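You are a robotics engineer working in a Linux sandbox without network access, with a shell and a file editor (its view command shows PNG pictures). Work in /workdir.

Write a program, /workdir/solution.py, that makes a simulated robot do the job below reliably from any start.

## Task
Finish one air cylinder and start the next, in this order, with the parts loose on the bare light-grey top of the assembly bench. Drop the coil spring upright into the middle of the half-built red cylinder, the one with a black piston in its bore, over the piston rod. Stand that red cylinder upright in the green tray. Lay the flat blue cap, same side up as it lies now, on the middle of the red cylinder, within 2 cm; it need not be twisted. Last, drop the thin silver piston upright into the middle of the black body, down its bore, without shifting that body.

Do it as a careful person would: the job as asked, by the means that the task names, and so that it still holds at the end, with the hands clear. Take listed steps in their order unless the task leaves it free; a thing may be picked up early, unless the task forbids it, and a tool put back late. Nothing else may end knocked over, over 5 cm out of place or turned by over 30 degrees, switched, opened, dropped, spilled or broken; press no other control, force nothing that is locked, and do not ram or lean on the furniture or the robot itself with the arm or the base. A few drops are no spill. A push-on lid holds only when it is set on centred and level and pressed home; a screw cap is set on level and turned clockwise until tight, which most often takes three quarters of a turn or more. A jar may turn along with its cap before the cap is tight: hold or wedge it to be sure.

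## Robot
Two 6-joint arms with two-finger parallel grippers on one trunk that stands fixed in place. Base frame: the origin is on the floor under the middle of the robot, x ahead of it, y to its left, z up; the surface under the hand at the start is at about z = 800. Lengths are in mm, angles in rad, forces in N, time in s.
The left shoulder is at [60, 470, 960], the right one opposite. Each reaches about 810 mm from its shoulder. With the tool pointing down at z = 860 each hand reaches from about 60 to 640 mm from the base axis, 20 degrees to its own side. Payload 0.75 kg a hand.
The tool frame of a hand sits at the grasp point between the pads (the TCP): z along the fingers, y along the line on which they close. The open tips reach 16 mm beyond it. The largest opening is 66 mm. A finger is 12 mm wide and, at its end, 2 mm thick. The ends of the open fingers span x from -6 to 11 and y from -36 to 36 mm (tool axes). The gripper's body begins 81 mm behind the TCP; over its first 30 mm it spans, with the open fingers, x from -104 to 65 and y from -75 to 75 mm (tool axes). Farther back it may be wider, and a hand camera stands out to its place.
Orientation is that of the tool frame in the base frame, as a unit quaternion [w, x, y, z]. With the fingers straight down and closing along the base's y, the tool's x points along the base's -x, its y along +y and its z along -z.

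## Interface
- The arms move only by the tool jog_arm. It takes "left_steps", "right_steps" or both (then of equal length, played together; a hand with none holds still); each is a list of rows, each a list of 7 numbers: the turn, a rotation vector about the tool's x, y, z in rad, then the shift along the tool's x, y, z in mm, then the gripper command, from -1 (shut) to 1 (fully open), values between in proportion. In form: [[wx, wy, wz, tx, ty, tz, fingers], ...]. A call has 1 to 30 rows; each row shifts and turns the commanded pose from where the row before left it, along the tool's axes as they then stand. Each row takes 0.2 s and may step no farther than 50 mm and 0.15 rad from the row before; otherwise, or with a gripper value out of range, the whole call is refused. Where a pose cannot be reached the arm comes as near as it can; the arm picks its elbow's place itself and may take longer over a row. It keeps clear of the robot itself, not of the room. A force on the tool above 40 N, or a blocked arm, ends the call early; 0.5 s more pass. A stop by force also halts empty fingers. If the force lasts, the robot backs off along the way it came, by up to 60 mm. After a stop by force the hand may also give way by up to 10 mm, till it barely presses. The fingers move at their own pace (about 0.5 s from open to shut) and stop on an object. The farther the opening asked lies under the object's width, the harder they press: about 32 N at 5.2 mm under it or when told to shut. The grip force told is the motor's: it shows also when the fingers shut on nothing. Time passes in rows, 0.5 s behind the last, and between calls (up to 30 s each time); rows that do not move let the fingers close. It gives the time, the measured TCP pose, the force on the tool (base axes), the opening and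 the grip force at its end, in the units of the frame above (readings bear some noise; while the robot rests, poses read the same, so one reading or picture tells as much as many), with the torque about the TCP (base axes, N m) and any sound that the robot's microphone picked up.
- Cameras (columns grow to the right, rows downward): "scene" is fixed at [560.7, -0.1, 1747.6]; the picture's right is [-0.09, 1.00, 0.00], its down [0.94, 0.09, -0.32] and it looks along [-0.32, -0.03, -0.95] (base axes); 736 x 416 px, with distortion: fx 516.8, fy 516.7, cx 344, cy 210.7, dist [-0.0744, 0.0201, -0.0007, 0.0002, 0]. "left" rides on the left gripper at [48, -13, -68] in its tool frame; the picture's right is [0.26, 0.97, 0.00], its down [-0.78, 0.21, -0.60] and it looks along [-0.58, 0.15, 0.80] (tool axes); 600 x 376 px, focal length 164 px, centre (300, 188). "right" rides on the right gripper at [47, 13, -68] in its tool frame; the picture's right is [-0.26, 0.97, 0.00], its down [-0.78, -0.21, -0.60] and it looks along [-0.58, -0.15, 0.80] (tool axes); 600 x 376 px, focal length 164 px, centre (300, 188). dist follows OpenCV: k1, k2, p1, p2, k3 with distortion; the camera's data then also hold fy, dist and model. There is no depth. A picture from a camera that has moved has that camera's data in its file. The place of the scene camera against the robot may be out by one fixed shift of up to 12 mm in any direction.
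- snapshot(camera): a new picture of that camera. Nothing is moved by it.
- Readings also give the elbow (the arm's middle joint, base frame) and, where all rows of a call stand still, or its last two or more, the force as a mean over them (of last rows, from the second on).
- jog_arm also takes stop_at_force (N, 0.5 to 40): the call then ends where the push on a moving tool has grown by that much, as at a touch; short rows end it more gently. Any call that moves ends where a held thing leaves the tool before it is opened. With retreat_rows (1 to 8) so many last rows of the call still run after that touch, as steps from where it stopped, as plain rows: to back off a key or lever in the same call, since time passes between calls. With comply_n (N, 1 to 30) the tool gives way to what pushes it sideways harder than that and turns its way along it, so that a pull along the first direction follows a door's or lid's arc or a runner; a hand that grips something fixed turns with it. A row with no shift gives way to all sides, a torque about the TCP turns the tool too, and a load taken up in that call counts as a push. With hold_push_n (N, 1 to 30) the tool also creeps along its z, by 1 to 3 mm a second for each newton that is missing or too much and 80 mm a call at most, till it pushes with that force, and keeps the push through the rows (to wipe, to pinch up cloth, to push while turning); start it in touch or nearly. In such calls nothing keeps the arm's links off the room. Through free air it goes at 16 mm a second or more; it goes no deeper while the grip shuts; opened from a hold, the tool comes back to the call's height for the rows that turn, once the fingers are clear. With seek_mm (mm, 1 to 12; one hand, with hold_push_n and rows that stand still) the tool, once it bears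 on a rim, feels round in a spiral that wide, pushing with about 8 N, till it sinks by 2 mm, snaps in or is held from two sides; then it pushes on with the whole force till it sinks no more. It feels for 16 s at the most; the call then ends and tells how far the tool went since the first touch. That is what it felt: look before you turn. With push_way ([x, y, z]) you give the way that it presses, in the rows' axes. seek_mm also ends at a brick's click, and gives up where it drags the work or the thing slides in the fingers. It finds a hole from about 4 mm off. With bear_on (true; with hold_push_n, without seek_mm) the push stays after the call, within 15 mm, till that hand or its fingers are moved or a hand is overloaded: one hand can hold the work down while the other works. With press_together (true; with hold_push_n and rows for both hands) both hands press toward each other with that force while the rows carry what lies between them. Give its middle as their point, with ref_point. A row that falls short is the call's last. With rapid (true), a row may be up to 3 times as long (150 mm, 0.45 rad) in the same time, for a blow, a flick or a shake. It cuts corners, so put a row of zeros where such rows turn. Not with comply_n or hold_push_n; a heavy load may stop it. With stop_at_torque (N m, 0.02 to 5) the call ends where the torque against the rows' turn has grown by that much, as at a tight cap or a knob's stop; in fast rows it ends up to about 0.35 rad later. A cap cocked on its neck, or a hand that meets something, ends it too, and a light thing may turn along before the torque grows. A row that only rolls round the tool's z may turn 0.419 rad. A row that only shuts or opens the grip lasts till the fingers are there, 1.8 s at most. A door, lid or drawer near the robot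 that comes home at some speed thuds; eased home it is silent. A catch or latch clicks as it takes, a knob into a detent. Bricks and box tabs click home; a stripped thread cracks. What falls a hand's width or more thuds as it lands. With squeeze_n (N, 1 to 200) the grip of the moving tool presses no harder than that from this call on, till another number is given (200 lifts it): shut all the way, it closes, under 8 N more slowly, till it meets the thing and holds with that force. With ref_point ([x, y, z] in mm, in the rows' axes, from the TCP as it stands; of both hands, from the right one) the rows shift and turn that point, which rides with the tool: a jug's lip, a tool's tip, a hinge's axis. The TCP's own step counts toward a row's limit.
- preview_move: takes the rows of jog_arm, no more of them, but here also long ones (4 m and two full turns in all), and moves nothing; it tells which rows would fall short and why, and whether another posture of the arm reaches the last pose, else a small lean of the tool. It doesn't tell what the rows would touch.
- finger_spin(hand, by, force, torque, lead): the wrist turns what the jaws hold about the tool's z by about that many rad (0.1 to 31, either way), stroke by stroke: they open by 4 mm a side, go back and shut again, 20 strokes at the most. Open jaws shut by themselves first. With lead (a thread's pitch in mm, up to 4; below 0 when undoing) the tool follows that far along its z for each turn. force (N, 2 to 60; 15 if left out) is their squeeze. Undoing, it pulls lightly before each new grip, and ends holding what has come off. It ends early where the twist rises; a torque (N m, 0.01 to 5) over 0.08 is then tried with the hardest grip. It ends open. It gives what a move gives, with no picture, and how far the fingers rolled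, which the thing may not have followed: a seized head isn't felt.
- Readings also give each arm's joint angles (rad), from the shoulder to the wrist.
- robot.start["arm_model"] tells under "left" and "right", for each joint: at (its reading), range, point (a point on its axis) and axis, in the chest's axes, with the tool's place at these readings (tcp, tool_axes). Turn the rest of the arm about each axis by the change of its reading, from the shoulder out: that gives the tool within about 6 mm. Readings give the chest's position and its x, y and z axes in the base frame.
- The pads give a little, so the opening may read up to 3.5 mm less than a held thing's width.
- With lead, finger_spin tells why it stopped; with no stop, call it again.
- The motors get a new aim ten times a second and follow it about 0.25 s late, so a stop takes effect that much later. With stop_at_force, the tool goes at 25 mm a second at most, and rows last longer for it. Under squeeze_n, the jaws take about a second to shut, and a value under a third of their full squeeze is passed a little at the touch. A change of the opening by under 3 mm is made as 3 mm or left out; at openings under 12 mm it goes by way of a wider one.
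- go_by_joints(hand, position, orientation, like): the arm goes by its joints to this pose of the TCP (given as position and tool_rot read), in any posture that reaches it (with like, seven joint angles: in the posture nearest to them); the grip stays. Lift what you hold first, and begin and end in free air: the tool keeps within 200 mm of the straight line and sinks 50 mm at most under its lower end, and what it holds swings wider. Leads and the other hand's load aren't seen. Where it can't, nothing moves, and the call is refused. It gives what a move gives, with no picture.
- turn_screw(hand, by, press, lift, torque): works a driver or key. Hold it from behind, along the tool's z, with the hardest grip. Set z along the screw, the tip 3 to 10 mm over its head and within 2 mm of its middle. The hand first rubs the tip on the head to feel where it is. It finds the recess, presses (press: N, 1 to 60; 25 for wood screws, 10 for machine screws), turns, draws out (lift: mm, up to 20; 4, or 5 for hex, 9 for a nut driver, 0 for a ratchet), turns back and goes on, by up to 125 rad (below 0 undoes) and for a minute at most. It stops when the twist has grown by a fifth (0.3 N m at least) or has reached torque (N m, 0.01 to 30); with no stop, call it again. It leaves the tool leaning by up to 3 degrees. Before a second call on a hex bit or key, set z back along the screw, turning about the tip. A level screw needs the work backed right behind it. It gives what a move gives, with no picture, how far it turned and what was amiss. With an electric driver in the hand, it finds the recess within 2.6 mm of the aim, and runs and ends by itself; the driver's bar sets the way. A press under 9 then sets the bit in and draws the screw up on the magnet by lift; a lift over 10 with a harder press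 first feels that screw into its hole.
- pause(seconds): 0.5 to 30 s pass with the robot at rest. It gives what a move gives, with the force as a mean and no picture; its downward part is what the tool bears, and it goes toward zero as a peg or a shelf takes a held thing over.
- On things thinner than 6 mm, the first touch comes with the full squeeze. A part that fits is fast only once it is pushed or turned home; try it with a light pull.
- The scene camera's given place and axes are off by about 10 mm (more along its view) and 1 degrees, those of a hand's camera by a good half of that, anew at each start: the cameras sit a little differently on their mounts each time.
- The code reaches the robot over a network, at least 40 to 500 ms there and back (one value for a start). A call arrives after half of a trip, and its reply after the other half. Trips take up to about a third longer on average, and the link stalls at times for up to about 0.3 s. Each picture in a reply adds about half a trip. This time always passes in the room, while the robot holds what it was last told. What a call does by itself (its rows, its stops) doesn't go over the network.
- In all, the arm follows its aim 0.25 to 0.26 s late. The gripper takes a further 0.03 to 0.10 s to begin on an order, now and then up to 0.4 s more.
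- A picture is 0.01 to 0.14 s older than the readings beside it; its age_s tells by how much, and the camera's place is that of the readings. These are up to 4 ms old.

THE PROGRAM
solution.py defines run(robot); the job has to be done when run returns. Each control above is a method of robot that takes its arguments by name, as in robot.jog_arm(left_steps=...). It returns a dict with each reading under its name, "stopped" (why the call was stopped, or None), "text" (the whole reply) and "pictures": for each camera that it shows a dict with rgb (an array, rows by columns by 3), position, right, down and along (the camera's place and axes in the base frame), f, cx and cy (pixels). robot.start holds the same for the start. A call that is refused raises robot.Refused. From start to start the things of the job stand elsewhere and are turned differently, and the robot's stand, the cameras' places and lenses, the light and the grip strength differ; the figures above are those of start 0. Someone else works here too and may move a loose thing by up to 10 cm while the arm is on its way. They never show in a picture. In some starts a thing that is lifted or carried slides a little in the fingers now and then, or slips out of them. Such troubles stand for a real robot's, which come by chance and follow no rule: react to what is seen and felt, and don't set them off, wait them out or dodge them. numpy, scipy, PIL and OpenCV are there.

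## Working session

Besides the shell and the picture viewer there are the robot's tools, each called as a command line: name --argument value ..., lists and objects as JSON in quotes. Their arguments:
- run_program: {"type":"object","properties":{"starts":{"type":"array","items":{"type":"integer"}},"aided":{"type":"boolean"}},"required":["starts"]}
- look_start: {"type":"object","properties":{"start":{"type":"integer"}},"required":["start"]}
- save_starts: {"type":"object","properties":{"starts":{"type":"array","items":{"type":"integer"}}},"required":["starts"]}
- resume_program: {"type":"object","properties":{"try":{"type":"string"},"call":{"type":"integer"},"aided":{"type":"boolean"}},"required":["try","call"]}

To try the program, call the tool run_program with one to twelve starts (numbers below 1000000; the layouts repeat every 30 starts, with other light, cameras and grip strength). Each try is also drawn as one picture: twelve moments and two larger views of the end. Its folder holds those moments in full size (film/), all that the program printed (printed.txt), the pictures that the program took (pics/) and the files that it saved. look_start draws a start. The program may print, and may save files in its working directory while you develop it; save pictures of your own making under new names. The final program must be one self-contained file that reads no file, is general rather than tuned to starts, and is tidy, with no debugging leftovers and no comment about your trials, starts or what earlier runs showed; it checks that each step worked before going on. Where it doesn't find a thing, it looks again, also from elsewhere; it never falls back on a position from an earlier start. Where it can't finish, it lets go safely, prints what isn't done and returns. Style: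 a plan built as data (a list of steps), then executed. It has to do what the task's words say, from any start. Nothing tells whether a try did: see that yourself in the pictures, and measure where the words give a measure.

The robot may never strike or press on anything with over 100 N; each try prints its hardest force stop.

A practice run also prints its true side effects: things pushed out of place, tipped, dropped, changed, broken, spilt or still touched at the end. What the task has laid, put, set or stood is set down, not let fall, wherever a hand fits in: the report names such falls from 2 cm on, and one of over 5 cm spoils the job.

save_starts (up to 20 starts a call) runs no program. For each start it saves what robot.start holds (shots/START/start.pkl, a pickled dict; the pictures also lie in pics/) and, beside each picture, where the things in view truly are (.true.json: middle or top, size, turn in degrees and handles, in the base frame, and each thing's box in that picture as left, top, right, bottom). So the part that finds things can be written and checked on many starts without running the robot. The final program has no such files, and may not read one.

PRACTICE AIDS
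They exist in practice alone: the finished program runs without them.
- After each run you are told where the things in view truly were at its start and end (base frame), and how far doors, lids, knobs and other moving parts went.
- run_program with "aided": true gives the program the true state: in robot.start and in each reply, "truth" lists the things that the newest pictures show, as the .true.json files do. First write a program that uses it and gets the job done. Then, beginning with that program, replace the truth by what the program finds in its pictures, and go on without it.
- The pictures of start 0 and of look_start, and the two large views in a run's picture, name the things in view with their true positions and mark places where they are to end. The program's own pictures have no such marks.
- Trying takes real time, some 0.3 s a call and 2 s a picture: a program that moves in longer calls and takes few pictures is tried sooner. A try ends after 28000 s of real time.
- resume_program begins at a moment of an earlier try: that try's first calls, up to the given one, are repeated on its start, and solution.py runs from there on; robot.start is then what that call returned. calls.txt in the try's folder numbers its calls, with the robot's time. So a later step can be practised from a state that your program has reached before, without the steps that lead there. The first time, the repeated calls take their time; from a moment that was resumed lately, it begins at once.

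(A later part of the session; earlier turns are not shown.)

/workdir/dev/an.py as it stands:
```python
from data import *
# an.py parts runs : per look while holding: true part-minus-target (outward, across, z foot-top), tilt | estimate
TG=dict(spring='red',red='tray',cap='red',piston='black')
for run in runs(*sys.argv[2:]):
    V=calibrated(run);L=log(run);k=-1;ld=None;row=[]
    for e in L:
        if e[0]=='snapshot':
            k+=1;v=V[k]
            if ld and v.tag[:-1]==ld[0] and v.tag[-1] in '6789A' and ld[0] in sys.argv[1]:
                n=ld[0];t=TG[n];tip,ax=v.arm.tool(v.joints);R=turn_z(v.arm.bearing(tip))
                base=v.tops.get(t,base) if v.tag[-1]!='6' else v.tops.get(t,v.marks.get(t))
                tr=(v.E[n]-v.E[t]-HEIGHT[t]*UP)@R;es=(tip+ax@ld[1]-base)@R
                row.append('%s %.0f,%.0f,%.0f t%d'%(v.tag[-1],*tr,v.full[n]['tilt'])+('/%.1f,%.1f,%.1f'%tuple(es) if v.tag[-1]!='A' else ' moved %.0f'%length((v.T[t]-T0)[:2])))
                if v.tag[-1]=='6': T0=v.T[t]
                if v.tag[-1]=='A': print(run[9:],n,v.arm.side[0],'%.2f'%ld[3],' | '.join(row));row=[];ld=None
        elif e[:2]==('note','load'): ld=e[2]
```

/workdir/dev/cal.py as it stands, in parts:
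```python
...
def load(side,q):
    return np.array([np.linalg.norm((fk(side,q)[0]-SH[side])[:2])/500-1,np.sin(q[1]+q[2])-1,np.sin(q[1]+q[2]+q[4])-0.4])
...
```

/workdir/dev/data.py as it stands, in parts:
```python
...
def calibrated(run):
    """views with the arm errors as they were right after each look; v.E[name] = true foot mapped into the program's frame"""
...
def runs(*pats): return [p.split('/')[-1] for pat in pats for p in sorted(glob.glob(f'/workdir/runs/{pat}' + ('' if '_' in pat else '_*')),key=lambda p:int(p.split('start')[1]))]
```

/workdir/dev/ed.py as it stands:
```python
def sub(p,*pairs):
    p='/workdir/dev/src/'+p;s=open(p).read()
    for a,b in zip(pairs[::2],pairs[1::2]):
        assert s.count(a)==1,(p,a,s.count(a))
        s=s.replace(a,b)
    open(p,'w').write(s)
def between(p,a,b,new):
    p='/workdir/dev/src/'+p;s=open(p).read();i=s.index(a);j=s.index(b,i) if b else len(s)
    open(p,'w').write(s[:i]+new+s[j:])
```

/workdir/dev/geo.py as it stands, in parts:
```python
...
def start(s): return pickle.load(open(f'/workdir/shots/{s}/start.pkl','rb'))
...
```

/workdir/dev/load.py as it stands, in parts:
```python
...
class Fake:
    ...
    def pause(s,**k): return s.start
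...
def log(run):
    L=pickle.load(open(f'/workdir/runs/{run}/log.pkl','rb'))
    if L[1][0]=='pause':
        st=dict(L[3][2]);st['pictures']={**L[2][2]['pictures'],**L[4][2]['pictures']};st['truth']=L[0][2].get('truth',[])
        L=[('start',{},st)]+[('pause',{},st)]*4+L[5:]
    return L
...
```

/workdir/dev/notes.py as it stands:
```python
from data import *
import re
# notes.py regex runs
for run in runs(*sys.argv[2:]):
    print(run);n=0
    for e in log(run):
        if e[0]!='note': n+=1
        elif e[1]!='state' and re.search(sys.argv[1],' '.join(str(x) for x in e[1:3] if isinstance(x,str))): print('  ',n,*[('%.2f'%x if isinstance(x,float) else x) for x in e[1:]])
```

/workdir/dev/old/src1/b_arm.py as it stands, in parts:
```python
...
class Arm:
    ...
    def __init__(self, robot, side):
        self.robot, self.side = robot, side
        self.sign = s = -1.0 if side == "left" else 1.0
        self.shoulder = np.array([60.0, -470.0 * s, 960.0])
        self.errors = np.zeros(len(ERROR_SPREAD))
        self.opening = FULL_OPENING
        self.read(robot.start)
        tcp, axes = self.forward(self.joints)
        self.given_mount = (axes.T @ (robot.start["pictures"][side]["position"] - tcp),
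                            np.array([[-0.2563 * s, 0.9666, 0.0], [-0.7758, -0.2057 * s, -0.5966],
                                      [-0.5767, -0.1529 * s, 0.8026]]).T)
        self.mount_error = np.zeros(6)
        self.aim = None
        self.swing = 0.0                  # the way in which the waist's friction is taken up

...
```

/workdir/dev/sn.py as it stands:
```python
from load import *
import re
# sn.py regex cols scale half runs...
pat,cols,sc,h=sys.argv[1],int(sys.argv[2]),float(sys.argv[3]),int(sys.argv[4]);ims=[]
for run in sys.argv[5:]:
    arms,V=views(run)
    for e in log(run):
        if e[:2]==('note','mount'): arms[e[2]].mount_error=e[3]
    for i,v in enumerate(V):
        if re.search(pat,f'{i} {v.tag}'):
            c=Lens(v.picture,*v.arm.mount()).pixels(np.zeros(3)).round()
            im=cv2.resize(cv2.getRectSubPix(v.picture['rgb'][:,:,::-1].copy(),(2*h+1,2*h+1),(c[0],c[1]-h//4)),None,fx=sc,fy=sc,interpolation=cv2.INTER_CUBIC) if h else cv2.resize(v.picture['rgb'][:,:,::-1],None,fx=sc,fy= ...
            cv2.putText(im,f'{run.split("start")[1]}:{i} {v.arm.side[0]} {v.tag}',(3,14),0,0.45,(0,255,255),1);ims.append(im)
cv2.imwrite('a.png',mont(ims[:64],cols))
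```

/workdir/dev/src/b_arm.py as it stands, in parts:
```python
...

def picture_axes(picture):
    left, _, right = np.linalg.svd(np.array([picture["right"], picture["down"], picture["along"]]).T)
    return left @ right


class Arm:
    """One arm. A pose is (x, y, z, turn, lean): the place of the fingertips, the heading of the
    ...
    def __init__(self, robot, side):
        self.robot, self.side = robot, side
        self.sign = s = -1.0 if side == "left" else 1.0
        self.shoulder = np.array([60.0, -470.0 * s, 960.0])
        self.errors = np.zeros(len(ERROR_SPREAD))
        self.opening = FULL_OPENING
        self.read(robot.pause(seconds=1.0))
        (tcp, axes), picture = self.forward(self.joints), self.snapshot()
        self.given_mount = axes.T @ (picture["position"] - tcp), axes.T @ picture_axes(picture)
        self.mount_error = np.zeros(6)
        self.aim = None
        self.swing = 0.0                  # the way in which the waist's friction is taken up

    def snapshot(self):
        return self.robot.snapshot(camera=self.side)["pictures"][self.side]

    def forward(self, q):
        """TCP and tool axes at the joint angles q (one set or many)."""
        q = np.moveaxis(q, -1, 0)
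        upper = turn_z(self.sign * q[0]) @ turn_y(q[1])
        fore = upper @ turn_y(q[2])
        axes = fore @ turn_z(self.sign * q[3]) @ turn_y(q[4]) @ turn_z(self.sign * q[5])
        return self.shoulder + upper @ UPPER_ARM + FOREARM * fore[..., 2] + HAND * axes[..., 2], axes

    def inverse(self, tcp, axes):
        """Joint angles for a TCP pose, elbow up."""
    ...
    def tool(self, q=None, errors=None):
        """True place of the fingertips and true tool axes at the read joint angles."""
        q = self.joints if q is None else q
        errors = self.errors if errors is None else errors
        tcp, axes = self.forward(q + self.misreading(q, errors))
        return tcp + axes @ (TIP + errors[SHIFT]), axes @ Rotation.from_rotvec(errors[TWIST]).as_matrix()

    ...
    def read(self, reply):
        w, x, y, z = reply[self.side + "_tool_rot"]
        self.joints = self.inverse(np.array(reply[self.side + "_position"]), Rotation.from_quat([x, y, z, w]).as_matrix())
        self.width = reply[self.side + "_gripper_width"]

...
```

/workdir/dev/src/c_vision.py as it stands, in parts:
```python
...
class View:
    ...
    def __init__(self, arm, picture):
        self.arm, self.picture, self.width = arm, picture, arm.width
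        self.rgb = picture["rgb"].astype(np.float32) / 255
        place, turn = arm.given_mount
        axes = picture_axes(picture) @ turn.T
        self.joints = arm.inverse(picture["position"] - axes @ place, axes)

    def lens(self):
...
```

```bash
cd /workdir/dev && python notes.py 'outline|locate black|seen black|seen piston|locate piston|pick|grip' 016_start50 | cut -c1-260 | head -50; python notes.py 'outline|locate|pick|grip' 016_start51 | cut -c1-400 | head -30; python an.py spring,cap,piston 016
```

```text
016_start50
   17 outline 255.00 588.00 515.00
   36 outline 250.00 578.00 510.00
   36 locate black []
   36 outline 238.00 562.00 504.00
   36 locate black []
   36 locate piston [(array([421., 149., 821.]), np.float64(1.47)), (array([433.,  91., 821.]), np.float64(-0.63)), (array([545., 156., 821.]), np.float64(0.03)), (array([422., 147., 821.]), np.float64(1.47)), (array([432.,  90., 821.]), np.float64(-0.63)), (a
   36 grip 0.09
   36 pick spring left 0.30 0.35
   120 grip 0.15
   120 pick red right 0.30 0.40
   177 grip 0.05
   177 pick cap right 0.30 0.35
   233 locate black []
   235 locate black []
   237 locate black []
   239 locate black []
   241 locate black []
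   244 locate black []
   246 locate black []
   251 locate black []
   256 locate black []
   258 locate black []
   260 locate black []
   262 locate black []
   264 locate black []
   266 locate black []
   268 locate black []
   270 locate black []
   272 locate black []
   275 locate black []
   277 locate black []
   282 locate black []
   287 locate black []
   289 locate black []
   291 locate black []
   293 locate black []
   295 locate black []
   297 locate black []
   299 locate black []
   301 locate black []
   303 locate black []
   306 locate black []
   308 locate black []
   313 locate black []
   318 locate black []
   320 locate black []
   322 locate black []
   324 locate black []
   326 locate black []
016_start51
   17 outline 308.00 650.00 455.00
   36 outline 295.00 638.00 452.00
   36 locate red [(array([535., -89., 830.]), np.float64(1.74)), (array([525., -95., 830.]), np.float64(1.74)), (array([520., -70., 824.]), np.float64(1.74)), (array([524., -78., 829.]), np.float64(1.74)), (array([532., -71., 837.]), np.float64(1.74))]
   36 locate black [(array([569.,  26., 813.]), np.float64(2.09)), (array([572.,  20., 814.]), np.float64(2.09)), (array([568.,  24., 814.]), np.float64(2.09)), (array([572.,  22., 818.]), np.float64(2.09)), (array([572.,  46., 815.]), np.float64(2.09)), (array([566.,  34., 819.]), np.float64(2.09)), (array([568.,  34., 820.]), np.float64(2.09))]
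   36 locate cap [(array([ 456., -192.,  805.]), np.float64(1.45)), (array([ 455., -193.,  806.]), np.float64(1.45)), (array([ 455., -190.,  809.]), np.float64(1.45)), (array([ 455., -190.,  808.]), np.float64(1.45)), (array([ 454., -190.,  808.]), np.float64(1.45))]
   36 outline 283.00 616.00 454.00
   36 locate red [(array([519., -87., 820.]), np.float64(1.74)), (array([518., -88., 821.]), np.float64(1.74)), (array([521., -78., 821.]), np.float64(1.74)), (array([518., -83., 823.]), np.float64(1.74)), (array([519., -83., 822.]), np.float64(1.74))]
   36 locate black [(array([569.,  26., 813.]), np.float64(2.09)), (array([572.,  20., 814.]), np.float64(2.09)), (array([568.,  23., 815.]), np.float64(2.09)), (array([572.,  22., 818.]), np.float64(2.09)), (array([572.,  46., 815.]), np.float64(2.09)), (array([566.,  34., 819.]), np.float64(2.09)), (array([568.,  33., 820.]), np.float64(2.09))]
   36 locate cap [(array([ 456., -192.,  805.]), np.float64(1.45)), (array([ 455., -193.,  806.]), np.float64(1.45)), (array([ 455., -190.,  809.]), np.float64(1.45)), (array([ 455., -190.,  808.]), np.float64(1.45)), (array([ 454., -191.,  808.]), np.float64(1.45))]
   36 locate tray [ 519. -353.  803.] 0.97 0.99
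   36 locate spring [(array([485.,  43., 814.]), np.float64(0.51)), (array([436., -15., 814.]), np.float64(-0.07)), (array([485.,  43., 814.]), np.float64(0.51)), (array([485.,  42., 814.]), np.float64(0.51)), (array([ 631., -244.,  814.]), np.float64(-0.39)), (array([ 634., -240.,  814.]), np.float64(-0.39)), (array([485.,  43., 814.]), np.float64(0.51)), (array([485.,  43., 814.]), np.float64(0.
   36 locate piston [(array([487.,  41., 821.]), np.float64(-0.5)), (array([434., -14., 821.]), np.float64(0.07)), (array([486.,  40., 821.]), np.float64(-0.5)), (array([493.,  38., 821.]), np.float64(-0.5)), (array([ 629., -242.,  821.]), np.float64(0.32)), (array([ 632., -239.,  821.]), np.float64(0.32)), (array([485.,  44., 821.]), np.float64(-0.5)), (array([482.,  43., 821.]), np.float64(-0.5)
   36 grip 1.02
   36 pick spring right 0.20 0.55
   90 grip 0.05
   90 pick red right 0.30 0.35
   143 grip 0.05
   143 pick cap right 0.30 0.35
50 spring l 0.35 6 -47,-10,17 t0/-47.6,-9.2,16.4 | 7 -1,1,9 t1/-1.6,0.5,8.7 | 8 -2,1,2 t1/-2.8,0.4,2.1 | 7 1,1,8 t1/-0.4,0.8,8.6 | 8 -2,1,2 t1/-2.6,0.5,2.7 | 7 -1,-0,9 t1/-2.4,-0.4,9.0 | 8 -0,1,2 t1/-1.3,0.9,1.8 | 9 1,1,-6 t0/-0.5,0.4,-5.9 | A -1,-0,-18 t0 moved 0
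50 cap r 0.35 6 -44,15,13 t0/-45.6,15.5,14.5 | 7 -0,-1,7 t0/-3.1,0.4,8.2 | 8 -0,-2,1 t0/-2.4,-1.2,1.6 | 9 1,-0,-1 t1/0.5,0.5,0.5 | A 0,0,-4 t0 moved 2
51 spring r 0.55 6 -42,14,12 t4/-44.8,15.7,13.8 | 7 1,-2,8 t4/-2.4,-0.8,9.1 | 8 2,-1,2 t4/-2.2,0.1,3.4 | 9 -1,-2,-8 t7/-2.9,-0.9,-5.6 | A -2,-1,-18 t0 moved 0
51 cap r 0.35 6 -42,14,11 t1/-44.6,15.4,13.2 | 7 -0,-2,7 t1/-2.5,-1.3,9.3 | 8 1,-1,1 t1/-1.8,-0.2,2.9 | 9 0,0,-3 t1/-0.8,-1.3,-0.8 | A 0,0,-4 t0 moved 3
52 spring l 0.35 6 -42,-13,18 t1/-42.0,-12.6,18.1 | 7 -1,-1,7 t0/-0.5,-0.6,6.9 | 8 -1,-1,3 t0/-0.4,-0.2,2.6 | 7 -1,-0,9 t0/-0.8,-0.3,8.9 | 8 1,-1,3 t0/1.0,-0.0,3.3 | 9 1,-1,-6 t0/0.5,-0.5,-6.6 | A 1,-1,-18 t0 moved 0
52 cap r 0.35 6 -41,17,15 t1/-38.9,15.5,16.8 | 7 -0,1,8 t1/0.9,0.8,9.7 | 8 0,1,1 t1/2.5,0.1,2.6 | 9 1,0,-3 t2/3.8,0.3,-0.2 | A 0,0,-4 t0 moved 1
52 piston l 0.35 6 -40,-16,19 t0/-40.8,-16.1,19.3 | 7 1,-0,9 t0/1.7,-0.1,8.8 | 8 0,-1,2 t0/1.1,-0.7,2.2 | 9 2,-1,0 t2/1.6,-0.5,-0.6 | A 0,0,-19 t0 moved 2
53 spring r 0.35 6 -42,16,15 t0/-39.4,15.3,15.1 | 7 1,1,8 t1/1.6,0.6,8.1 | 8 -1,1,3 t0/1.1,0.5,2.4 | 7 0,0,9 t0/1.6,0.0,9.0 | 8 1,0,3 t1/2.9,0.2,2.5 | 9 2,1,-2 t1/3.4,0.3,-2.3 | A -1,-1,-18 t0 moved 1
53 cap r 0.35 6 -44,17,15 t0/-41.2,16.2,15.4 | 7 -1,2,8 t0/2.0,1.1,9.2 | 8 -1,2,2 t0/2.0,1.1,2.7 | 9 0,1,-1 t1/4.7,0.7,0.2 | A 0,0,-4 t0 moved 1
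53 piston l 0.35 6 -39,-25,18 t0/-37.7,-25.6,20.8 | 7 -1,-1,5 t1/-0.6,-0.7,7.9 | 8 1,-1,-1 t1/1.0,-0.1,2.2 | 7 1,-0,6 t0/1.4,-0.8,9.0 | 8 1,1,0 t1/-0.1,0.3,3.4 | 7 1,1,6 t1/0.6,-0.2,9.1 | 8 1,-0,0 t1/1.3,-0.2,3.0 | 9 1,-0,0 t2/4.1,0.0,2.3 | A 0,0,-19 t0 moved 1
54 spring l 0.50 6 -41,-17,17 t1/-43.4,-18.0,15.4 | 7 -1,-1,10 t0/-2.6,-1.9,8.3 | 8 -1,-1,3 t0/-2.7,-1.8,1.9 | 7 0,-1,7 t0/-2.1,-1.7,5.4 | 8 1,-1,3 t0/-1.2,-1.6,2.0 | 9 2,-0,-4 t1/0.8,-0.8,-5.0 | A -1,1,-18 t0 moved 3
54 cap r 0.35 6 -41,14,16 t0/-42.3,12.6,17.1 | 7 0,-2,9 t0/-0.1,-2.8,9.5 | 8 1,-4,3 t0/-0.2,-3.6,2.8 | 9 1,-3,0 t0/1.8,-3.3,-0.5 | A 0,-2,-1 t1 moved 2
54 piston l 0.35 6 -44,-17,17 t1/-46.0,-18.2,16.8 | 7 0,-1,8 t1/-2.3,-1.8,8.0 | 8 0,-1,2 t1/-2.1,-1.9,1.7 | 9 2,-1,0 t1/-0.3,-1.8,-1.1 | A -1,-0,-19 t0 moved 3
55 spring r 0.35 6 -43,16,15 t0/-40.5,14.8,15.5 | 7 0,-1,10 t0/2.0,-2.1,9.8 | 8 1,-1,4 t0/2.4,-1.3,3.7 | 9 -1,-0,-7 t0/0.5,-1.5,-7.1 | A 1,0,-18 t0 moved 1
55 cap r 0.35 6 -43,15,16 t0/-39.5,13.6,17.5 | 7 -0,-1,9 t0/2.8,-1.5,9.2 | 8 -0,-1,2 t0/2.9,-1.4,3.3 | 9 1,-1,-2 t1/5.1,-1.4,-0.7 | A 0,0,-4 t0 moved 3
55 piston r 0.35 6 -42,14,19 t0/-40.8,12.6,18.9 | 7 -1,-2,8 t0/1.2,-2.5,8.3 | 8 1,-2,3 t0/1.8,-2.6,2.7 | 9 1,-2,0 t2/2.7,-1.8,-0.9 | A -1,-1,-19 t0 moved 2
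```

```bash
cd /workdir/dev && python sn.py '^([0-5]) ' 3 0.8 0 016_start50 016_start51
```

```text
(no output)
```

View /workdir/dev/a.png

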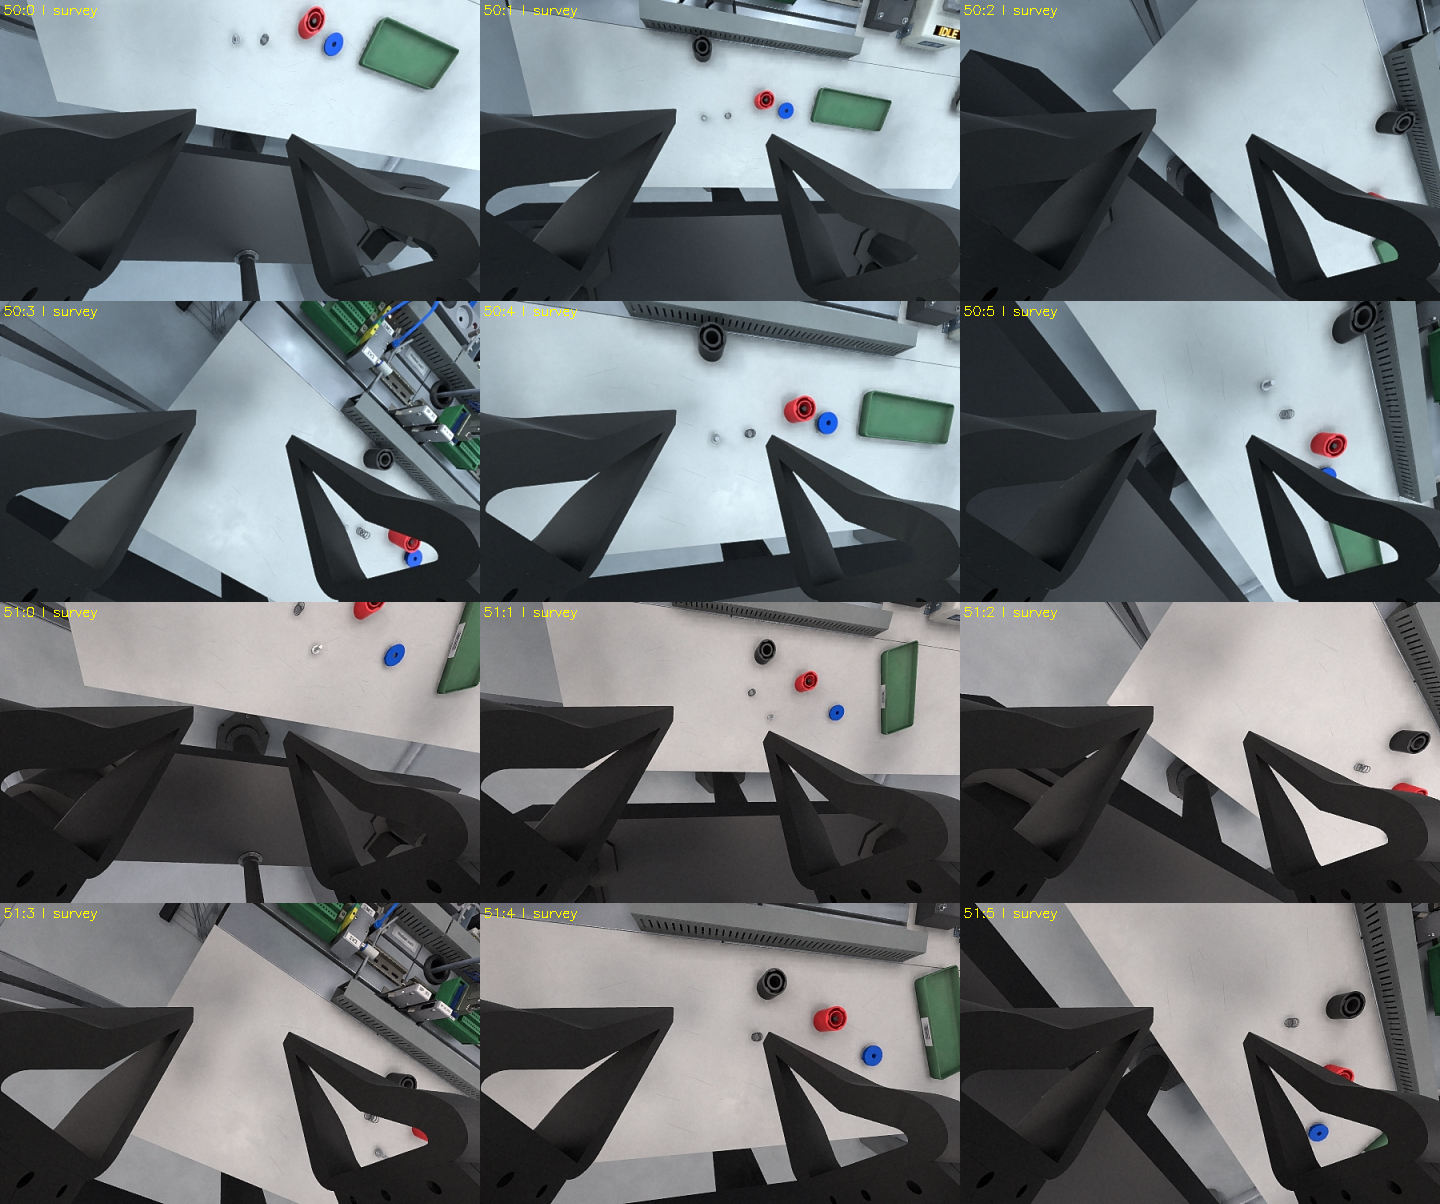

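```bash
cd /workdir/dev && cat > q1.py <<'E'
from data import *
for run in runs(*sys.argv[1:]):
    L=pickle.load(open(f'/workdir/runs/{run}/log.pkl','rb'));last=None;out={'left':[],'right':[]}
    for e in L:
        if e[0]=='note': continue
        if e[0]=='snapshot':
            s=e[1]['camera'];p=e[2]['pictures'][s];w,x,y,z=last[s+'_tool_rot'];R=Rotation.from_quat([x,y,z,w]).as_matrix()
            out[s].append(R.T@(np.array(p['position'])-last[s+'_position']))
        elif 'left_position' in e[2]: last=e[2]
    for s in out:
        o=np.array(out[s]);print(run,s,o[0],o[1],np.median(o,0),o[1:].std(0))
print([ (k,type(v)) for k,v in L[2][2].items()], L[2][2]['text'][:900])
E
python q1.py 016; python notes.py 'gate|end' 016_start55
```

```text
016_start50 left [ 47.68 -12.06 -67.11] [ 47.18 -13.46 -67.3 ] [ 46.99 -13.12 -67.09] [0.39 0.22 0.22]
016_start50 right [ 48.75  12.48 -68.88] [ 47.    13.51 -68.9 ] [ 46.94  12.4  -69.01] [0.52 0.7  0.3 ]
016_start51 left [ 48.08 -11.62 -66.7 ] [ 46.91 -13.26 -66.86] [ 46.93 -13.25 -67.15] [0.2  0.16 0.34]
016_start51 right [ 48.49  11.92 -68.36] [ 47.1   13.85 -68.85] [ 46.74  12.9  -69.08] [0.3  0.42 0.22]
016_start52 left [ 47.34 -12.63 -67.25] [ 47.88 -12.23 -66.94] [ 47.8  -12.28 -66.96] [0.2  0.23 0.13]
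016_start52 right [ 46.78  13.31 -68.26] [ 48.23  11.34 -68.36] [ 48.62  11.99 -68.07] [0.3  0.32 0.21]
016_start53 left [ 47.1  -13.1  -66.88] [ 47.61 -12.25 -67.27] [ 47.67 -12.39 -66.93] [0.23 0.25 0.25]
016_start53 right [ 47.05  13.59 -68.71] [ 48.13  11.1  -68.31] [ 48.65  11.94 -68.11] [0.24 0.32 0.19]
016_start54 left [ 48.69 -12.86 -66.93] [ 46.4  -12.44 -66.94] [ 46.4  -11.92 -67.13] [0.2  0.32 0.22]
016_start54 right [ 47.35  10.75 -69.01] [ 48.94  13.83 -68.41] [ 48.04  14.13 -68.88] [0.6  0.21 0.33]
016_start55 left [ 48.14 -13.48 -66.78] [ 47.11 -12.06 -67.02] [ 46.61 -12.06 -67.17] [0.3  0.22 0.25]
016_start55 right [ 45.97  12.08 -69.03] [ 49.45  12.28 -68.34] [ 49.01  13.42 -68.4 ] [0.33 0.53 0.22]
[('stopped', <class 'NoneType'>), ('text', <class 'str'>), ('taken', <class 'str'>), ('truth', <class 'list'>), ('pictures', <class 'dict'>)] taken
016_start55
   85 gate [ 0.22 -0.66 -0.38]
   98 end [0.89 0.29 2.69]
   144 gate [0.64 0.09 0.53]
   152 end [-2.04 -0.33 -1.99]
   200 gate [-0.04 -0.18  0.23]
   210 end [-2.48 -0.19 -1.86]
   257 gate [-0.11  0.52  0.89]
   268 end [-1.75 -2.03 -6.78]
```

```bash
cd /workdir/dev && cat > q2.py <<'E'
from data import *
for run in runs(*sys.argv[1:]):
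    L=pickle.load(open(f'/workdir/runs/{run}/log.pkl','rb'));last=None;out={'left':[],'right':[]}
    arms={s:Arm(Fake(log(run)[0][2]),s) for s in out}
    for e in L:
        if e[0]=='note': continue
        if e[0]=='snapshot':
            s=e[1]['camera'];p=e[2]['pictures'][s];w,x,y,z=last[s+'_tool_rot'];R=Rotation.from_quat([x,y,z,w]).as_matrix()
            t,A=arms[s].forward(np.delete(last[s+'_joint angles'],2))
            out[s].append((np.array(last[s+'_position']),R,np.array(p['position']),picture_axes(p),t,A,last['chest position']))
        elif 'left_position' in e[2]: last=e[2]
    for s in out:
        P,R,C,CA,T,A,ch=map(np.array,zip(*out[s]))
        d=P-T;r=Rotation.from_matrix(R@A.transpose(0,2,1)).as_rotvec()*1000
        print(run,s,'read-fk',d[0],d[1:].mean(0),d[1:].std(0),'rot',r[0],r[1:].mean(0),r[1:].std(0))
        for nm,PP,RR in(('fk',T,A),('read',P,R)):
            M=np.concatenate([RR,np.tile(np.eye(3),(len(P),1,1))],2).reshape(-1,6);y=(C-PP).ravel()
            x=np.linalg.lstsq(M,y,rcond=None)[0];res=(y-M@x).reshape(-1,3)
            m=Rotation.from_matrix(RR.transpose(0,2,1)@CA);mr=(m[0].inv()*m).as_rotvec()*1000
            print('    cam-',nm,x,'res',res[0],res.std(0),'rot',mr[1:].mean(0),mr[1:].std(0))
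E
python q2.py 016_start50 016_start54 016_start55
```

```text
016_start50 left read-fk [-0.02  0.06  0.37] [-0.12 -0.07 -0.02] [0.26 0.26 0.29] rot [-1.52 -1.96 -1.  ] [-0.37  0.86  0.92] [1.43 0.98 1.14]
    cam- fk [ 47.6  -12.67 -68.01  -0.19   0.65  -1.01] res [-0.06  0.18  0.42] [0.24 0.27 0.28] rot [0.78 5.29 1.17] [1.5  0.86 0.94]
    cam- read [ 47.45 -12.61 -67.6   -0.16   0.7   -0.54] res [-0.07 -0.14  0.06] [0.19 0.15 0.18] rot [0.35 2.61 1.74] [1.56 1.01 0.92]
016_start50 right read-fk [ 0.44 -0.42 -0.59] [-0.07  0.    0.01] [0.25 0.27 0.37] rot [-2.26 -1.57 -0.16] [-0.04  0.51 -0.69] [1.22 1.25 1.35]
    cam- fk [ 47.36  12.62 -67.68  -1.19  -0.29   1.01] res [ 0.14 -0.09 -0.49] [0.24 0.26 0.39] rot [2.75 3.46 1.6 ] [1.27 1.7  1.05]
    cam- read [ 47.39  12.56 -67.62  -1.19  -0.34   1.06] res [-0.17  0.27  0.21] [0.17 0.16 0.19] rot [ 1.44  2.15 -0.03] [1.24 1.51 1.18]
016_start54 left read-fk [ 0.28 -0.09 -0.18] [-0.12  0.13 -0.16] [0.29 0.32 0.41] rot [ 0.23 -0.71  2.33] [0.34 1.37 0.7 ] [0.97 1.24 1.18]
    cam- fk [ 47.4  -12.66 -67.74  -0.96  -0.18  -1.15] res [-0.1  -0.25  0.17] [0.27 0.32 0.44] rot [-1.05  1.36  1.95] [0.97 0.93 0.71]
    cam- read [ 47.71 -12.6  -68.37  -0.93  -0.24  -1.66] res [-0.11 -0.05  0.26] [0.17 0.15 0.16] rot [-0.51  2.53  0.94] [0.91 0.87 0.96]
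016_start54 right read-fk [0.39 0.07 0.31] [-0.11  0.01 -0.01] [0.29 0.27 0.29] rot [ 0.57 -2.31 -1.99] [-0.18  0.56 -0.24] [1.19 1.01 1.11]
    cam- fk [ 47.41  12.5  -67.65   0.38  -1.67   1.22] res [-0.04  0.06  0.37] [0.19 0.27 0.33] rot [ 0.08  0.33 -1.1 ] [1.   0.93 0.84]
    cam- read [ 47.48  12.48 -67.38   0.29  -1.74   1.45] res [-0.15  0.01  0.19] [0.18 0.12 0.19] rot [-1.26 -0.01  0.83] [0.83 0.92 1.  ]
016_start55 left read-fk [ 0.21  0.29 -0.07] [-0.08 -0.14 -0.03] [0.31 0.27 0.16] rot [-1.01 -0.43  0.89] [-0.11  1.44  0.62] [1.41 0.88 0.78]
    cam- fk [ 47.81 -12.52 -68.84  -0.31  -0.72  -2.04] res [ 0.1   0.06 -0.08] [0.21 0.19 0.2 ] rot [-1.04 -1.8   0.04] [0.6  1.15 0.64]
    cam- read [ 47.87 -12.73 -68.98  -0.33  -0.81  -2.14] res [-0.02  0.05 -0.04] [0.11 0.12 0.19] rot [ 0.36 -1.94 -0.45] [0.67 0.98 0.81]
016_start55 right read-fk [ 0.15  0.11 -0.24] [-0.05  0.02  0.05] [0.24 0.29 0.34] rot [-0.19 -1.41  0.  ] [ 0.22  0.45 -0.46] [1.17 1.28 0.96]
    cam- fk [ 47.59  12.61 -68.42   1.55  -0.48   0.45] res [ 0.13  0.08 -0.18] [0.24 0.26 0.31] rot [-2.7  -0.72 -0.97] [1.04 0.98 1.19]
    cam- read [ 47.46  12.63 -67.75   1.47  -0.49   1.1 ] res [ 0.04 -0.05  0.17] [0.22 0.16 0.17] rot [-3.72 -0.18 -1.26] [1.15 0.88 0.92]
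```

```bash
cd /workdir/dev && python - <<'E'
from ed import *
sub('b_arm.py','''        self.read(robot.pause(seconds=1.0))
        (tcp, axes), picture = self.forward(self.joints), self.snapshot()
        self.given_mount = axes.T @ (picture["position"] - tcp), axes.T @ picture_axes(picture)
''','''        self.read(robot.start)
        (tcp, axes), picture = self.forward(self.joints), robot.start["pictures"][side]
        left, _, right = np.linalg.svd(np.array([picture["right"], picture["down"], picture["along"]]).T)
        self.given_mount = axes.T @ (picture["position"] - tcp), axes.T @ left @ right
''','''def picture_axes(picture):
    left, _, right = np.linalg.svd(np.array([picture["right"], picture["down"], picture["along"]]).T)
    return left @ right


''','')
sub('c_vision.py','''        self.arm, self.picture, self.width = arm, picture, arm.width
''','''        self.arm, self.picture, self.joints, self.width = arm, picture, arm.joints, arm.width
''','''        place, turn = arm.given_mount
        axes = picture_axes(picture) @ turn.T
        self.joints = arm.inverse(picture["position"] - axes @ place, axes)
''','')
E
python an.py spring,cap,piston 016
cat > inhand.py <<'E'
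from data import *
# inhand.py parts runs : true foot in tool frame minus assumed, tilt, width
for run in runs(*sys.argv[2:]):
    V=calibrated(run);L=log(run);k=-1;ld=None;row=[]
    for e in L+[('note','load',None)]:
        if e[0]=='snapshot':
            k+=1;v=V[k]
            if ld and v.tag[:-1]==ld[0] and v.tag[-1] in '45678' and ld[0] in sys.argv[1]:
                n=ld[0];tip,ax=v.arm.tool(v.joints)
                row.append('%s %.0f,%.0f,%.0f t%d w%.1f'%(v.tag[-1],*((v.E[n]-tip)@ax-ld[1]),v.full[n]['tilt'],v.width))
        elif e[:2]==('note','load'):
            if row: print(run[9:],ld[0],' | '.join(row[:3]+row[-1:]))
            ld=e[2];row=[]
E
python inhand.py spring,red,cap,piston 014 015 016
```

```text
50 spring l 0.35 6 -47,-10,17 t0/-46.6,-9.9,16.3 | 7 -1,1,9 t1/-0.4,-0.2,9.2 | 8 -2,1,2 t1/-2.2,-0.4,2.1 | 7 1,1,8 t1/0.5,0.2,8.5 | 8 -2,1,2 t1/-1.9,-0.5,2.8 | 7 -1,-0,9 t1/-1.1,-1.3,9.3 | 8 -0,1,2 t1/-0.3,0.4,2.0 | 9 1,1,-6 t0/0.5,-0.2,-5.7 | A -1,-0,-18 t0 moved 0
50 cap r 0.35 6 -44,15,13 t0/-43.6,15.9,15.0 | 7 -0,-1,7 t0/-1.1,0.3,9.0 | 8 -0,-2,1 t0/-0.1,-1.2,2.5 | 9 1,-0,-1 t1/2.5,0.7,1.1 | A 0,0,-4 t0 moved 2
51 spring r 0.55 6 -42,14,12 t4/-42.7,15.9,13.6 | 7 1,-2,8 t4/-0.4,-0.4,9.5 | 8 2,-1,2 t4/0.3,0.6,3.4 | 9 -1,-2,-8 t7/-0.8,-0.7,-5.4 | A -2,-1,-18 t0 moved 0
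51 cap r 0.35 6 -42,14,11 t1/-42.3,15.8,13.5 | 7 -0,-2,7 t1/-0.3,-0.4,9.3 | 8 1,-1,1 t1/0.4,0.8,2.7 | 9 0,0,-3 t1/1.2,-0.4,-0.8 | A 0,0,-4 t0 moved 3
52 spring l 0.35 6 -42,-13,18 t1/-43.0,-12.4,18.2 | 7 -1,-1,7 t0/-1.6,-0.6,7.0 | 8 -1,-1,3 t0/-1.7,0.1,2.8 | 7 -1,-0,9 t0/-1.7,-0.3,8.7 | 8 1,-1,3 t0/0.1,-0.0,3.2 | 9 1,-1,-6 t0/-0.3,-0.6,-6.4 | A 1,-1,-18 t0 moved 0
52 cap r 0.35 6 -41,16,15 t1/-41.2,15.1,16.4 | 7 -0,1,8 t1/-1.2,0.1,8.9 | 8 0,1,1 t1/0.3,0.2,2.1 | 9 1,0,-3 t2/1.7,-0.1,-0.7 | A 0,0,-4 t0 moved 1
52 piston l 0.35 6 -40,-16,19 t0/-41.9,-15.9,19.2 | 7 1,-0,9 t0/0.9,-0.1,9.1 | 8 0,-1,2 t0/-0.0,-0.0,2.5 | 9 2,-1,0 t2/0.4,-0.0,-0.6 | A 0,0,-19 t0 moved 2
53 spring r 0.35 6 -42,16,15 t0/-41.8,14.7,15.1 | 7 1,1,8 t1/-0.7,0.0,8.2 | 8 -1,1,3 t0/-1.1,-0.4,2.5 | 7 0,0,9 t0/-0.6,-0.5,9.3 | 8 1,0,3 t1/0.7,-0.2,2.9 | 9 2,1,-2 t1/0.9,-0.3,-2.1 | A -1,-1,-18 t0 moved 1
53 cap r 0.35 6 -44,17,15 t0/-43.6,15.0,15.6 | 7 -1,2,8 t0/-0.1,-0.3,9.4 | 8 -1,2,2 t0/0.0,-0.2,2.9 | 9 0,1,-1 t1/2.1,-0.3,0.3 | A 0,0,-4 t0 moved 1
53 piston l 0.35 6 -39,-25,18 t0/-38.7,-25.5,20.9 | 7 -1,-1,5 t1/-1.3,-0.2,7.5 | 8 1,-1,-1 t1/-0.6,0.2,2.4 | 7 1,-0,6 t0/0.5,-0.5,9.2 | 8 1,1,0 t1/-1.3,0.7,3.3 | 7 1,1,6 t1/-0.6,-0.2,9.0 | 8 1,-0,0 t1/0.5,-0.1,3.3 | 9 1,-0,0 t2/3.1,0.4,2.0 | A 0,0,-19 t0 moved 1
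54 spring l 0.50 6 -41,-17,17 t1/-42.0,-16.3,16.2 | 7 -1,-1,10 t0/-1.3,0.1,9.3 | 8 -1,-1,3 t0/-1.0,-0.1,2.5 | 7 0,-1,7 t0/-0.4,0.2,6.2 | 8 1,-1,3 t0/0.2,0.1,3.0 | 9 2,-0,-4 t1/2.5,1.0,-4.2 | A -1,1,-18 t0 moved 3
54 cap r 0.35 6 -41,14,16 t0/-42.2,16.1,17.0 | 7 0,-2,9 t0/0.3,0.4,9.4 | 8 1,-4,3 t0/0.1,-0.4,3.3 | 9 1,-3,0 t0/2.2,0.2,-0.4 | A 0,-2,-1 t1 moved 2
54 piston l 0.35 6 -44,-17,17 t1/-44.3,-16.3,17.5 | 7 0,-1,8 t1/-0.9,0.1,8.7 | 8 0,-1,2 t1/-0.5,0.0,2.1 | 9 2,-1,0 t1/1.3,-0.1,-0.3 | A -1,-0,-19 t0 moved 3
55 spring r 0.35 6 -43,16,15 t0/-42.9,16.9,14.9 | 7 0,-1,10 t0/-0.3,0.0,9.3 | 8 1,-1,4 t0/0.2,0.7,3.4 | 9 -1,-0,-7 t0/-1.6,0.3,-7.7 | A 1,0,-18 t0 moved 1
55 cap r 0.35 6 -42,15,16 t0/-42.0,15.6,16.9 | 7 -0,-1,9 t0/0.5,0.2,8.9 | 8 -0,-1,2 t0/0.1,0.2,2.8 | 9 1,-1,-2 t1/2.5,0.0,-1.1 | A 0,0,-4 t0 moved 3
55 piston r 0.35 6 -42,14,19 t0/-42.6,15.1,18.5 | 7 -1,-2,8 t0/-0.5,-0.4,8.1 | 8 1,-2,3 t0/-0.3,-0.5,2.1 | 9 1,-2,0 t2/0.7,0.3,-1.2 | A -1,-1,-19 t0 moved 2
40 spring 4 1,0,0 t1 w13.8 | 5 0,-1,-0 t1 w13.8 | 6 1,-1,1 t1 w13.8 | 8 1,-1,1 t0 w13.8
40 red 4 1,-1,0 t0 w39.0 | 5 1,-2,1 t0 w39.0 | 6 1,-3,0 t0 w39.0 | 8 1,-2,1 t0 w39.0
41 spring 4 0,0,0 t0 w13.6 | 5 0,1,-0 t0 w13.6 | 6 1,-0,0 t0 w13.6 | 8 0,0,0 t0 w13.6
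41 red 4 3,-2,2 t0 w38.8 | 5 3,-2,3 t0 w38.8 | 6 3,-3,3 t1 w38.8 | 8 2,-3,3 t0 w38.8
42 spring 4 -0,-0,-0 t0 w13.7 | 5 -0,-1,-0 t0 w13.7 | 6 -1,-0,0 t1 w13.7 | 8 -1,-1,-0 t0 w13.7
42 red 4 -1,-1,-0 t0 w38.9 | 5 -1,-1,-0 t0 w38.9 | 6 -2,1,-2 t0 w38.9 | 8 -1,1,-0 t4 w38.6
43 spring 4 1,1,0 t0 w13.6 | 5 1,0,1 t0 w13.6 | 6 1,0,0 t1 w13.6 | 8 2,-0,1 t1 w13.6
43 red 4 -0,3,-0 t0 w38.8 | 5 -1,4,0 t0 w38.8 | 6 -0,4,1 t0 w38.8 | 8 -1,4,0 t0 w38.8
44 spring 4 1,1,0 t0 w13.6 | 5 0,1,-0 t0 w13.6 | 6 1,0,-0 t0 w13.6 | 8 1,0,0 t0 w13.6
44 red 4 0,0,0 t0 w38.8 | 5 -0,1,1 t0 w38.8 | 6 0,1,0 t0 w38.8 | 8 1,1,0 t0 w38.8
44 cap 4 -3,1,-1 t0 w38.8 | 5 -3,1,-0 t0 w38.8 | 6 -2,2,-0 t0 w38.8 | 8 -2,1,-1 t0 w38.8
44 piston 4 -0,2,-0 t0 w6.4 | 5 -0,3,-0 t0 w6.4 | 6 0,3,-0 t0 w6.4 | 8 -1,2,-1 t0 w6.4
45 spring 4 -0,0,-0 t0 w13.9 | 5 0,0,0 t0 w13.9 | 6 -0,1,-0 t0 w13.9 | 8 0,-0,-0 t0 w13.9
45 red 4 -1,0,-0 t0 w38.8 | 5 -0,1,-0 t0 w38.8 | 6 -1,2,1 t0 w38.8 | 8 -1,1,0 t0 w38.8
45 cap 4 -1,-0,-0 t0 w38.4 | 5 -0,0,0 t1 w38.4 | 6 -0,2,-0 t1 w38.4 | 8 -0,2,0 t1 w38.4
46 spring 4 0,2,0 t0 w13.8 | 5 -0,1,-0 t0 w13.8 | 6 -0,2,-0 t0 w13.8 | 8 0,1,0 t0 w13.8
46 red 4 1,0,-0 t1 w38.9 | 5 1,-0,-0 t1 w38.9 | 6 -0,-1,1 t1 w38.9 | 8 -1,-0,1 t1 w38.9
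46 cap 4 0,0,0 t0 w38.2 | 5 -0,-0,1 t0 w38.2 | 6 1,-0,1 t0 w38.2 | 8 1,-1,0 t0 w38.2
46 piston 4 1,3,1 t0 w6.2 | 5 1,2,0 t0 w6.2 | 6 1,3,1 t0 w6.2 | 8 1,3,1 t0 w6.2
47 spring 4 -0,-0,-0 t0 w13.9 | 5 0,-1,-0 t0 w13.9 | 6 -1,-1,2 t1 w13.8 | 8 -1,-1,2 t1 w13.8
47 red 4 0,0,0 t0 w38.7 | 5 -2,1,6 t2 w38.7 | 6 -7,0,10 t2 w38.7 | 8 -5,1,1 t0 w38.7
47 red 4 -3,2,-2 t0 w39.0 | 5 -2,2,-2 t0 w39.0 | 6 -2,1,-1 t1 w39.0 | 8 -4,2,1 t0 w38.7
47 cap 4 -1,1,-0 t0 w39.0 | 5 -1,1,-0 t0 w39.0 | 6 -3,1,-1 t0 w38.4 | 8 -7,2,4 t3 w38.2
47 piston 4 -0,1,-0 t0 w6.6 | 5 -1,-0,-0 t0 w6.6 | 6 -1,-1,0 t0 w6.6 | 8 -1,-0,0 t0 w6.6
48 spring 4 1,2,1 t1 w13.9 | 5 2,2,1 t1 w13.9 | 6 2,2,1 t0 w13.9 | 8 1,2,1 t1 w13.9
48 red 4 -1,2,-1 t0 w38.9 | 5 -2,1,-0 t1 w38.9 | 6 -3,2,1 t1 w38.9 | 8 -3,3,1 t1 w38.9
48 cap 4 -1,2,-1 t0 w38.7 | 5 -1,3,-0 t0 w38.7 | 6 -0,3,1 t0 w38.7 | 8 -0,2,1 t0 w38.7
48 piston 4 1,4,0 t0 w6.4 | 5 1,4,1 t0 w6.4 | 6 -0,4,-0 t0 w6.4 | 8 -0,4,3 t0 w6.4
49 spring 4 -0,-2,-0 t0 w13.7 | 5 -0,-2,-1 t1 w13.7 | 6 -1,-2,0 t0 w13.7 | 8 -1,-2,-0 t0 w13.7
49 red 4 -1,-2,-0 t1 w38.9 | 5 0,-2,-0 t0 w38.9 | 6 -1,-1,-1 t1 w38.9 | 8 -1,-2,-1 t1 w38.9
49 cap 4 0,-2,0 t0 w38.5 | 5 -1,-2,0 t0 w38.5 | 6 -1,-2,-3 t0 w38.5 | 8 -1,-1,-2 t1 w38.6
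49 piston 4 0,-1,0 t0 w6.3 | 5 1,-0,1 t0 w6.3 | 6 1,-0,1 t0 w6.3 | 8 0,0,2 t1 w6.2
50 spring 4 -0,-2,-0 t0 w13.8 | 5 -0,-1,-0 t0 w13.8 | 6 -1,-1,-1 t0 w13.8 | 8 -1,-3,-0 t1 w13.8
50 red 4 -0,-2,-0 t0 w39.0 | 5 -0,-1,-0 t0 w39.0 | 6 -1,-0,2 t0 w39.0 | 8 -2,-0,2 t0 w39.0
50 cap 4 -0,-1,-0 t0 w38.8 | 5 0,-1,-0 t0 w38.8 | 6 -1,-0,1 t0 w38.8 | 8 -1,-0,0 t0 w38.8
51 spring 4 1,-0,1 t3 w13.6 | 5 1,-1,0 t4 w13.6 | 6 -0,1,2 t4 w13.6 | 8 1,1,2 t4 w13.6
51 red 4 1,1,0 t0 w38.9 | 5 1,0,1 t1 w38.9 | 6 1,1,3 t0 w38.9 | 8 2,1,3 t0 w38.9
51 cap 4 0,0,0 t1 w38.6 | 5 1,1,1 t1 w38.6 | 6 1,1,2 t1 w38.6 | 8 1,1,1 t1 w38.6
52 spring 4 1,1,0 t0 w13.7 | 5 0,1,0 t0 w13.7 | 6 0,0,0 t1 w13.7 | 8 0,1,0 t0 w13.7
52 red 4 2,-0,1 t0 w38.9 | 5 1,-1,1 t0 w38.9 | 6 1,-1,1 t0 w38.9 | 8 1,-2,-0 t0 w38.9
52 cap 4 3,-2,1 t0 w38.4 | 5 2,-3,2 t0 w38.4 | 6 3,-2,1 t1 w38.2 | 8 3,-2,1 t1 w38.2
52 piston 4 1,-1,1 t1 w6.2 | 5 1,-1,0 t1 w6.2 | 6 1,-1,1 t0 w6.2 | 8 0,-1,1 t0 w6.2
53 spring 4 1,-1,0 t0 w13.7 | 5 1,-1,-0 t0 w13.7 | 6 0,-1,0 t0 w13.7 | 8 0,-0,0 t1 w13.7
53 red 4 -1,-1,-0 t0 w38.8 | 5 0,-1,-1 t0 w38.8 | 6 -1,-1,-0 t0 w38.8 | 8 -1,-2,1 t0 w38.8
53 cap 4 -0,-1,-0 t0 w38.4 | 5 -1,-1,-1 t0 w38.4 | 6 -0,-2,-0 t0 w38.4 | 8 -0,-2,-0 t0 w38.4
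53 piston 4 -3,-0,-1 t0 w6.5 | 5 -2,0,-1 t0 w6.5 | 6 -2,-1,2 t0 w6.5 | 8 -2,-0,3 t1 w6.5
54 spring 4 0,2,0 t0 w13.3 | 5 0,1,1 t0 w13.3 | 6 1,1,-0 t1 w13.3 | 8 0,0,0 t0 w13.3
54 red 4 -0,3,-0 t1 w38.9 | 5 0,2,0 t0 w38.9 | 6 -0,1,-0 t1 w38.9 | 8 0,2,-1 t1 w38.9
54 cap 4 -1,2,-0 t0 w38.5 | 5 -1,2,-0 t0 w38.5 | 6 -0,1,0 t0 w38.5 | 8 -0,2,-1 t0 w38.5
54 piston 4 -1,1,-0 t0 w6.3 | 5 -1,1,0 t1 w6.3 | 6 -1,1,0 t1 w6.3 | 8 -1,1,-0 t1 w6.3
55 spring 4 -2,2,-1 t0 w13.4 | 5 -2,2,-1 t0 w13.4 | 6 -2,1,-1 t0 w13.4 | 8 -1,2,-1 t0 w13.4
55 red 4 -2,3,-1 t0 w38.6 | 5 -2,2,-1 t0 w38.4 | 6 -2,2,-1 t0 w38.4 | 8 -2,3,-1 t0 w38.4
55 cap 4 -2,2,-1 t0 w38.4 | 5 -2,1,-0 t0 w38.4 | 6 -3,2,-1 t0 w38.4 | 8 -2,2,-1 t0 w38.4
55 piston 4 -1,2,-0 t0 w6.2 | 5 -1,2,-1 t0 w6.2 | 6 -1,2,-1 t0 w6.2 | 8 -0,2,-1 t0 w6.2
```

```bash
cd /workdir/dev && python sn.py 'piston[3-9A]' 7 2 55 016_start53 && cp a.png a1.png && python sn.py '(red|cap)[3-9A]' 7 1.3 85 015_start47 && python - <<'E'
from data import *
for run,n in(('016_start53','piston'),('015_start47','red'),('015_start47','cap')):
    print(run,n,[(v.tag,*v.T[n].tolist(),v.full[n]['tilt']) for v in calibrated(run) if v.tag.startswith(n)])
E
```

```text
016_start53 piston [('piston0', 248.0, 12.0, 810.0, 0), ('piston2', 248.0, 12.0, 810.0, 0), ('piston3', 248.0, 12.0, 810.0, 0), ('piston0', 248.0, 12.0, 810.0, 0), ('piston0', 248.0, 12.0, 810.0, 0), ('piston2', 248.0, 12.0, 810.0, 0), ('piston3', 248.0, 12.0, 810.0, 0), ('piston4', 248.0, 12.0, 811.0, 0), ('piston5', 247.0, 13.0, 851.0, 0), ('piston6', 459.0, 141.0, 850.0, 0), ('piston7', 504.0, 136.0, 837.0, 1), ('piston8', 505.0, 135.0, 832.0, 1), ('piston7', 505.0, 135.0, 839.0, 0), ('piston8', 505.0, 136.0, 833.0, 1), ('piston7', 505.0, 136.0, 838.0, 1), ('piston8', 505.0, 135.0, 832.0, 1), ('piston9',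 507.0, 134.0, 832.0, 2), ('pistonA', 506.0, 135.0, 813.0, 0)]
015_start47 red [('red0', 344.0, -23.0, 812.0, 0), ('red2', 344.0, -23.0, 812.0, 0), ('red3', 344.0, -23.0, 812.0, 0), ('red4', 344.0, -22.0, 813.0, 0), ('red5', 344.0, -23.0, 846.0, 2), ('red6', 300.0, -285.0, 841.0, 2), ('red7', 347.0, -270.0, 816.0, 0), ('red8', 347.0, -271.0, 816.0, 0), ('red9', 347.0, -271.0, 816.0, 0), ('red0', 348.0, -271.0, 816.0, 0), ('red2', 348.0, -271.0, 816.0, 0), ('red3', 348.0, -271.0, 816.0, 0), ('red4', 348.0, -273.0, 816.0, 0), ('red5', 347.0, -273.0, 854.0, 0), ('red6', 304.0, -287.0, 855.0, 1), ('red7', 345.0, -272.0, 825.0, 0), ('red8', 345.0, -272.0, 817.0, 0), ('red9', 347.0, -271.0, 816.0, 0), ('redA', 347.0, -271.0, 816.0, 0)]
015_start47 cap [('cap0', 400.0, -50.0, 804.0, 0), ('cap2', 400.0, -50.0, 804.0, 0), ('cap3', 400.0, -50.0, 804.0, 0), ('cap4', 400.0, -50.0, 804.0, 0), ('cap5', 401.0, -50.0, 844.0, 0), ('cap6', 307.0, -286.0, 847.0, 0), ('cap7', 346.0, -273.0, 837.0, 0), ('cap8', 347.0, -273.0, 830.0, 3), ('cap9', 347.0, -272.0, 829.0, 0), ('capA', 348.0, -274.0, 830.0, 0)]
```

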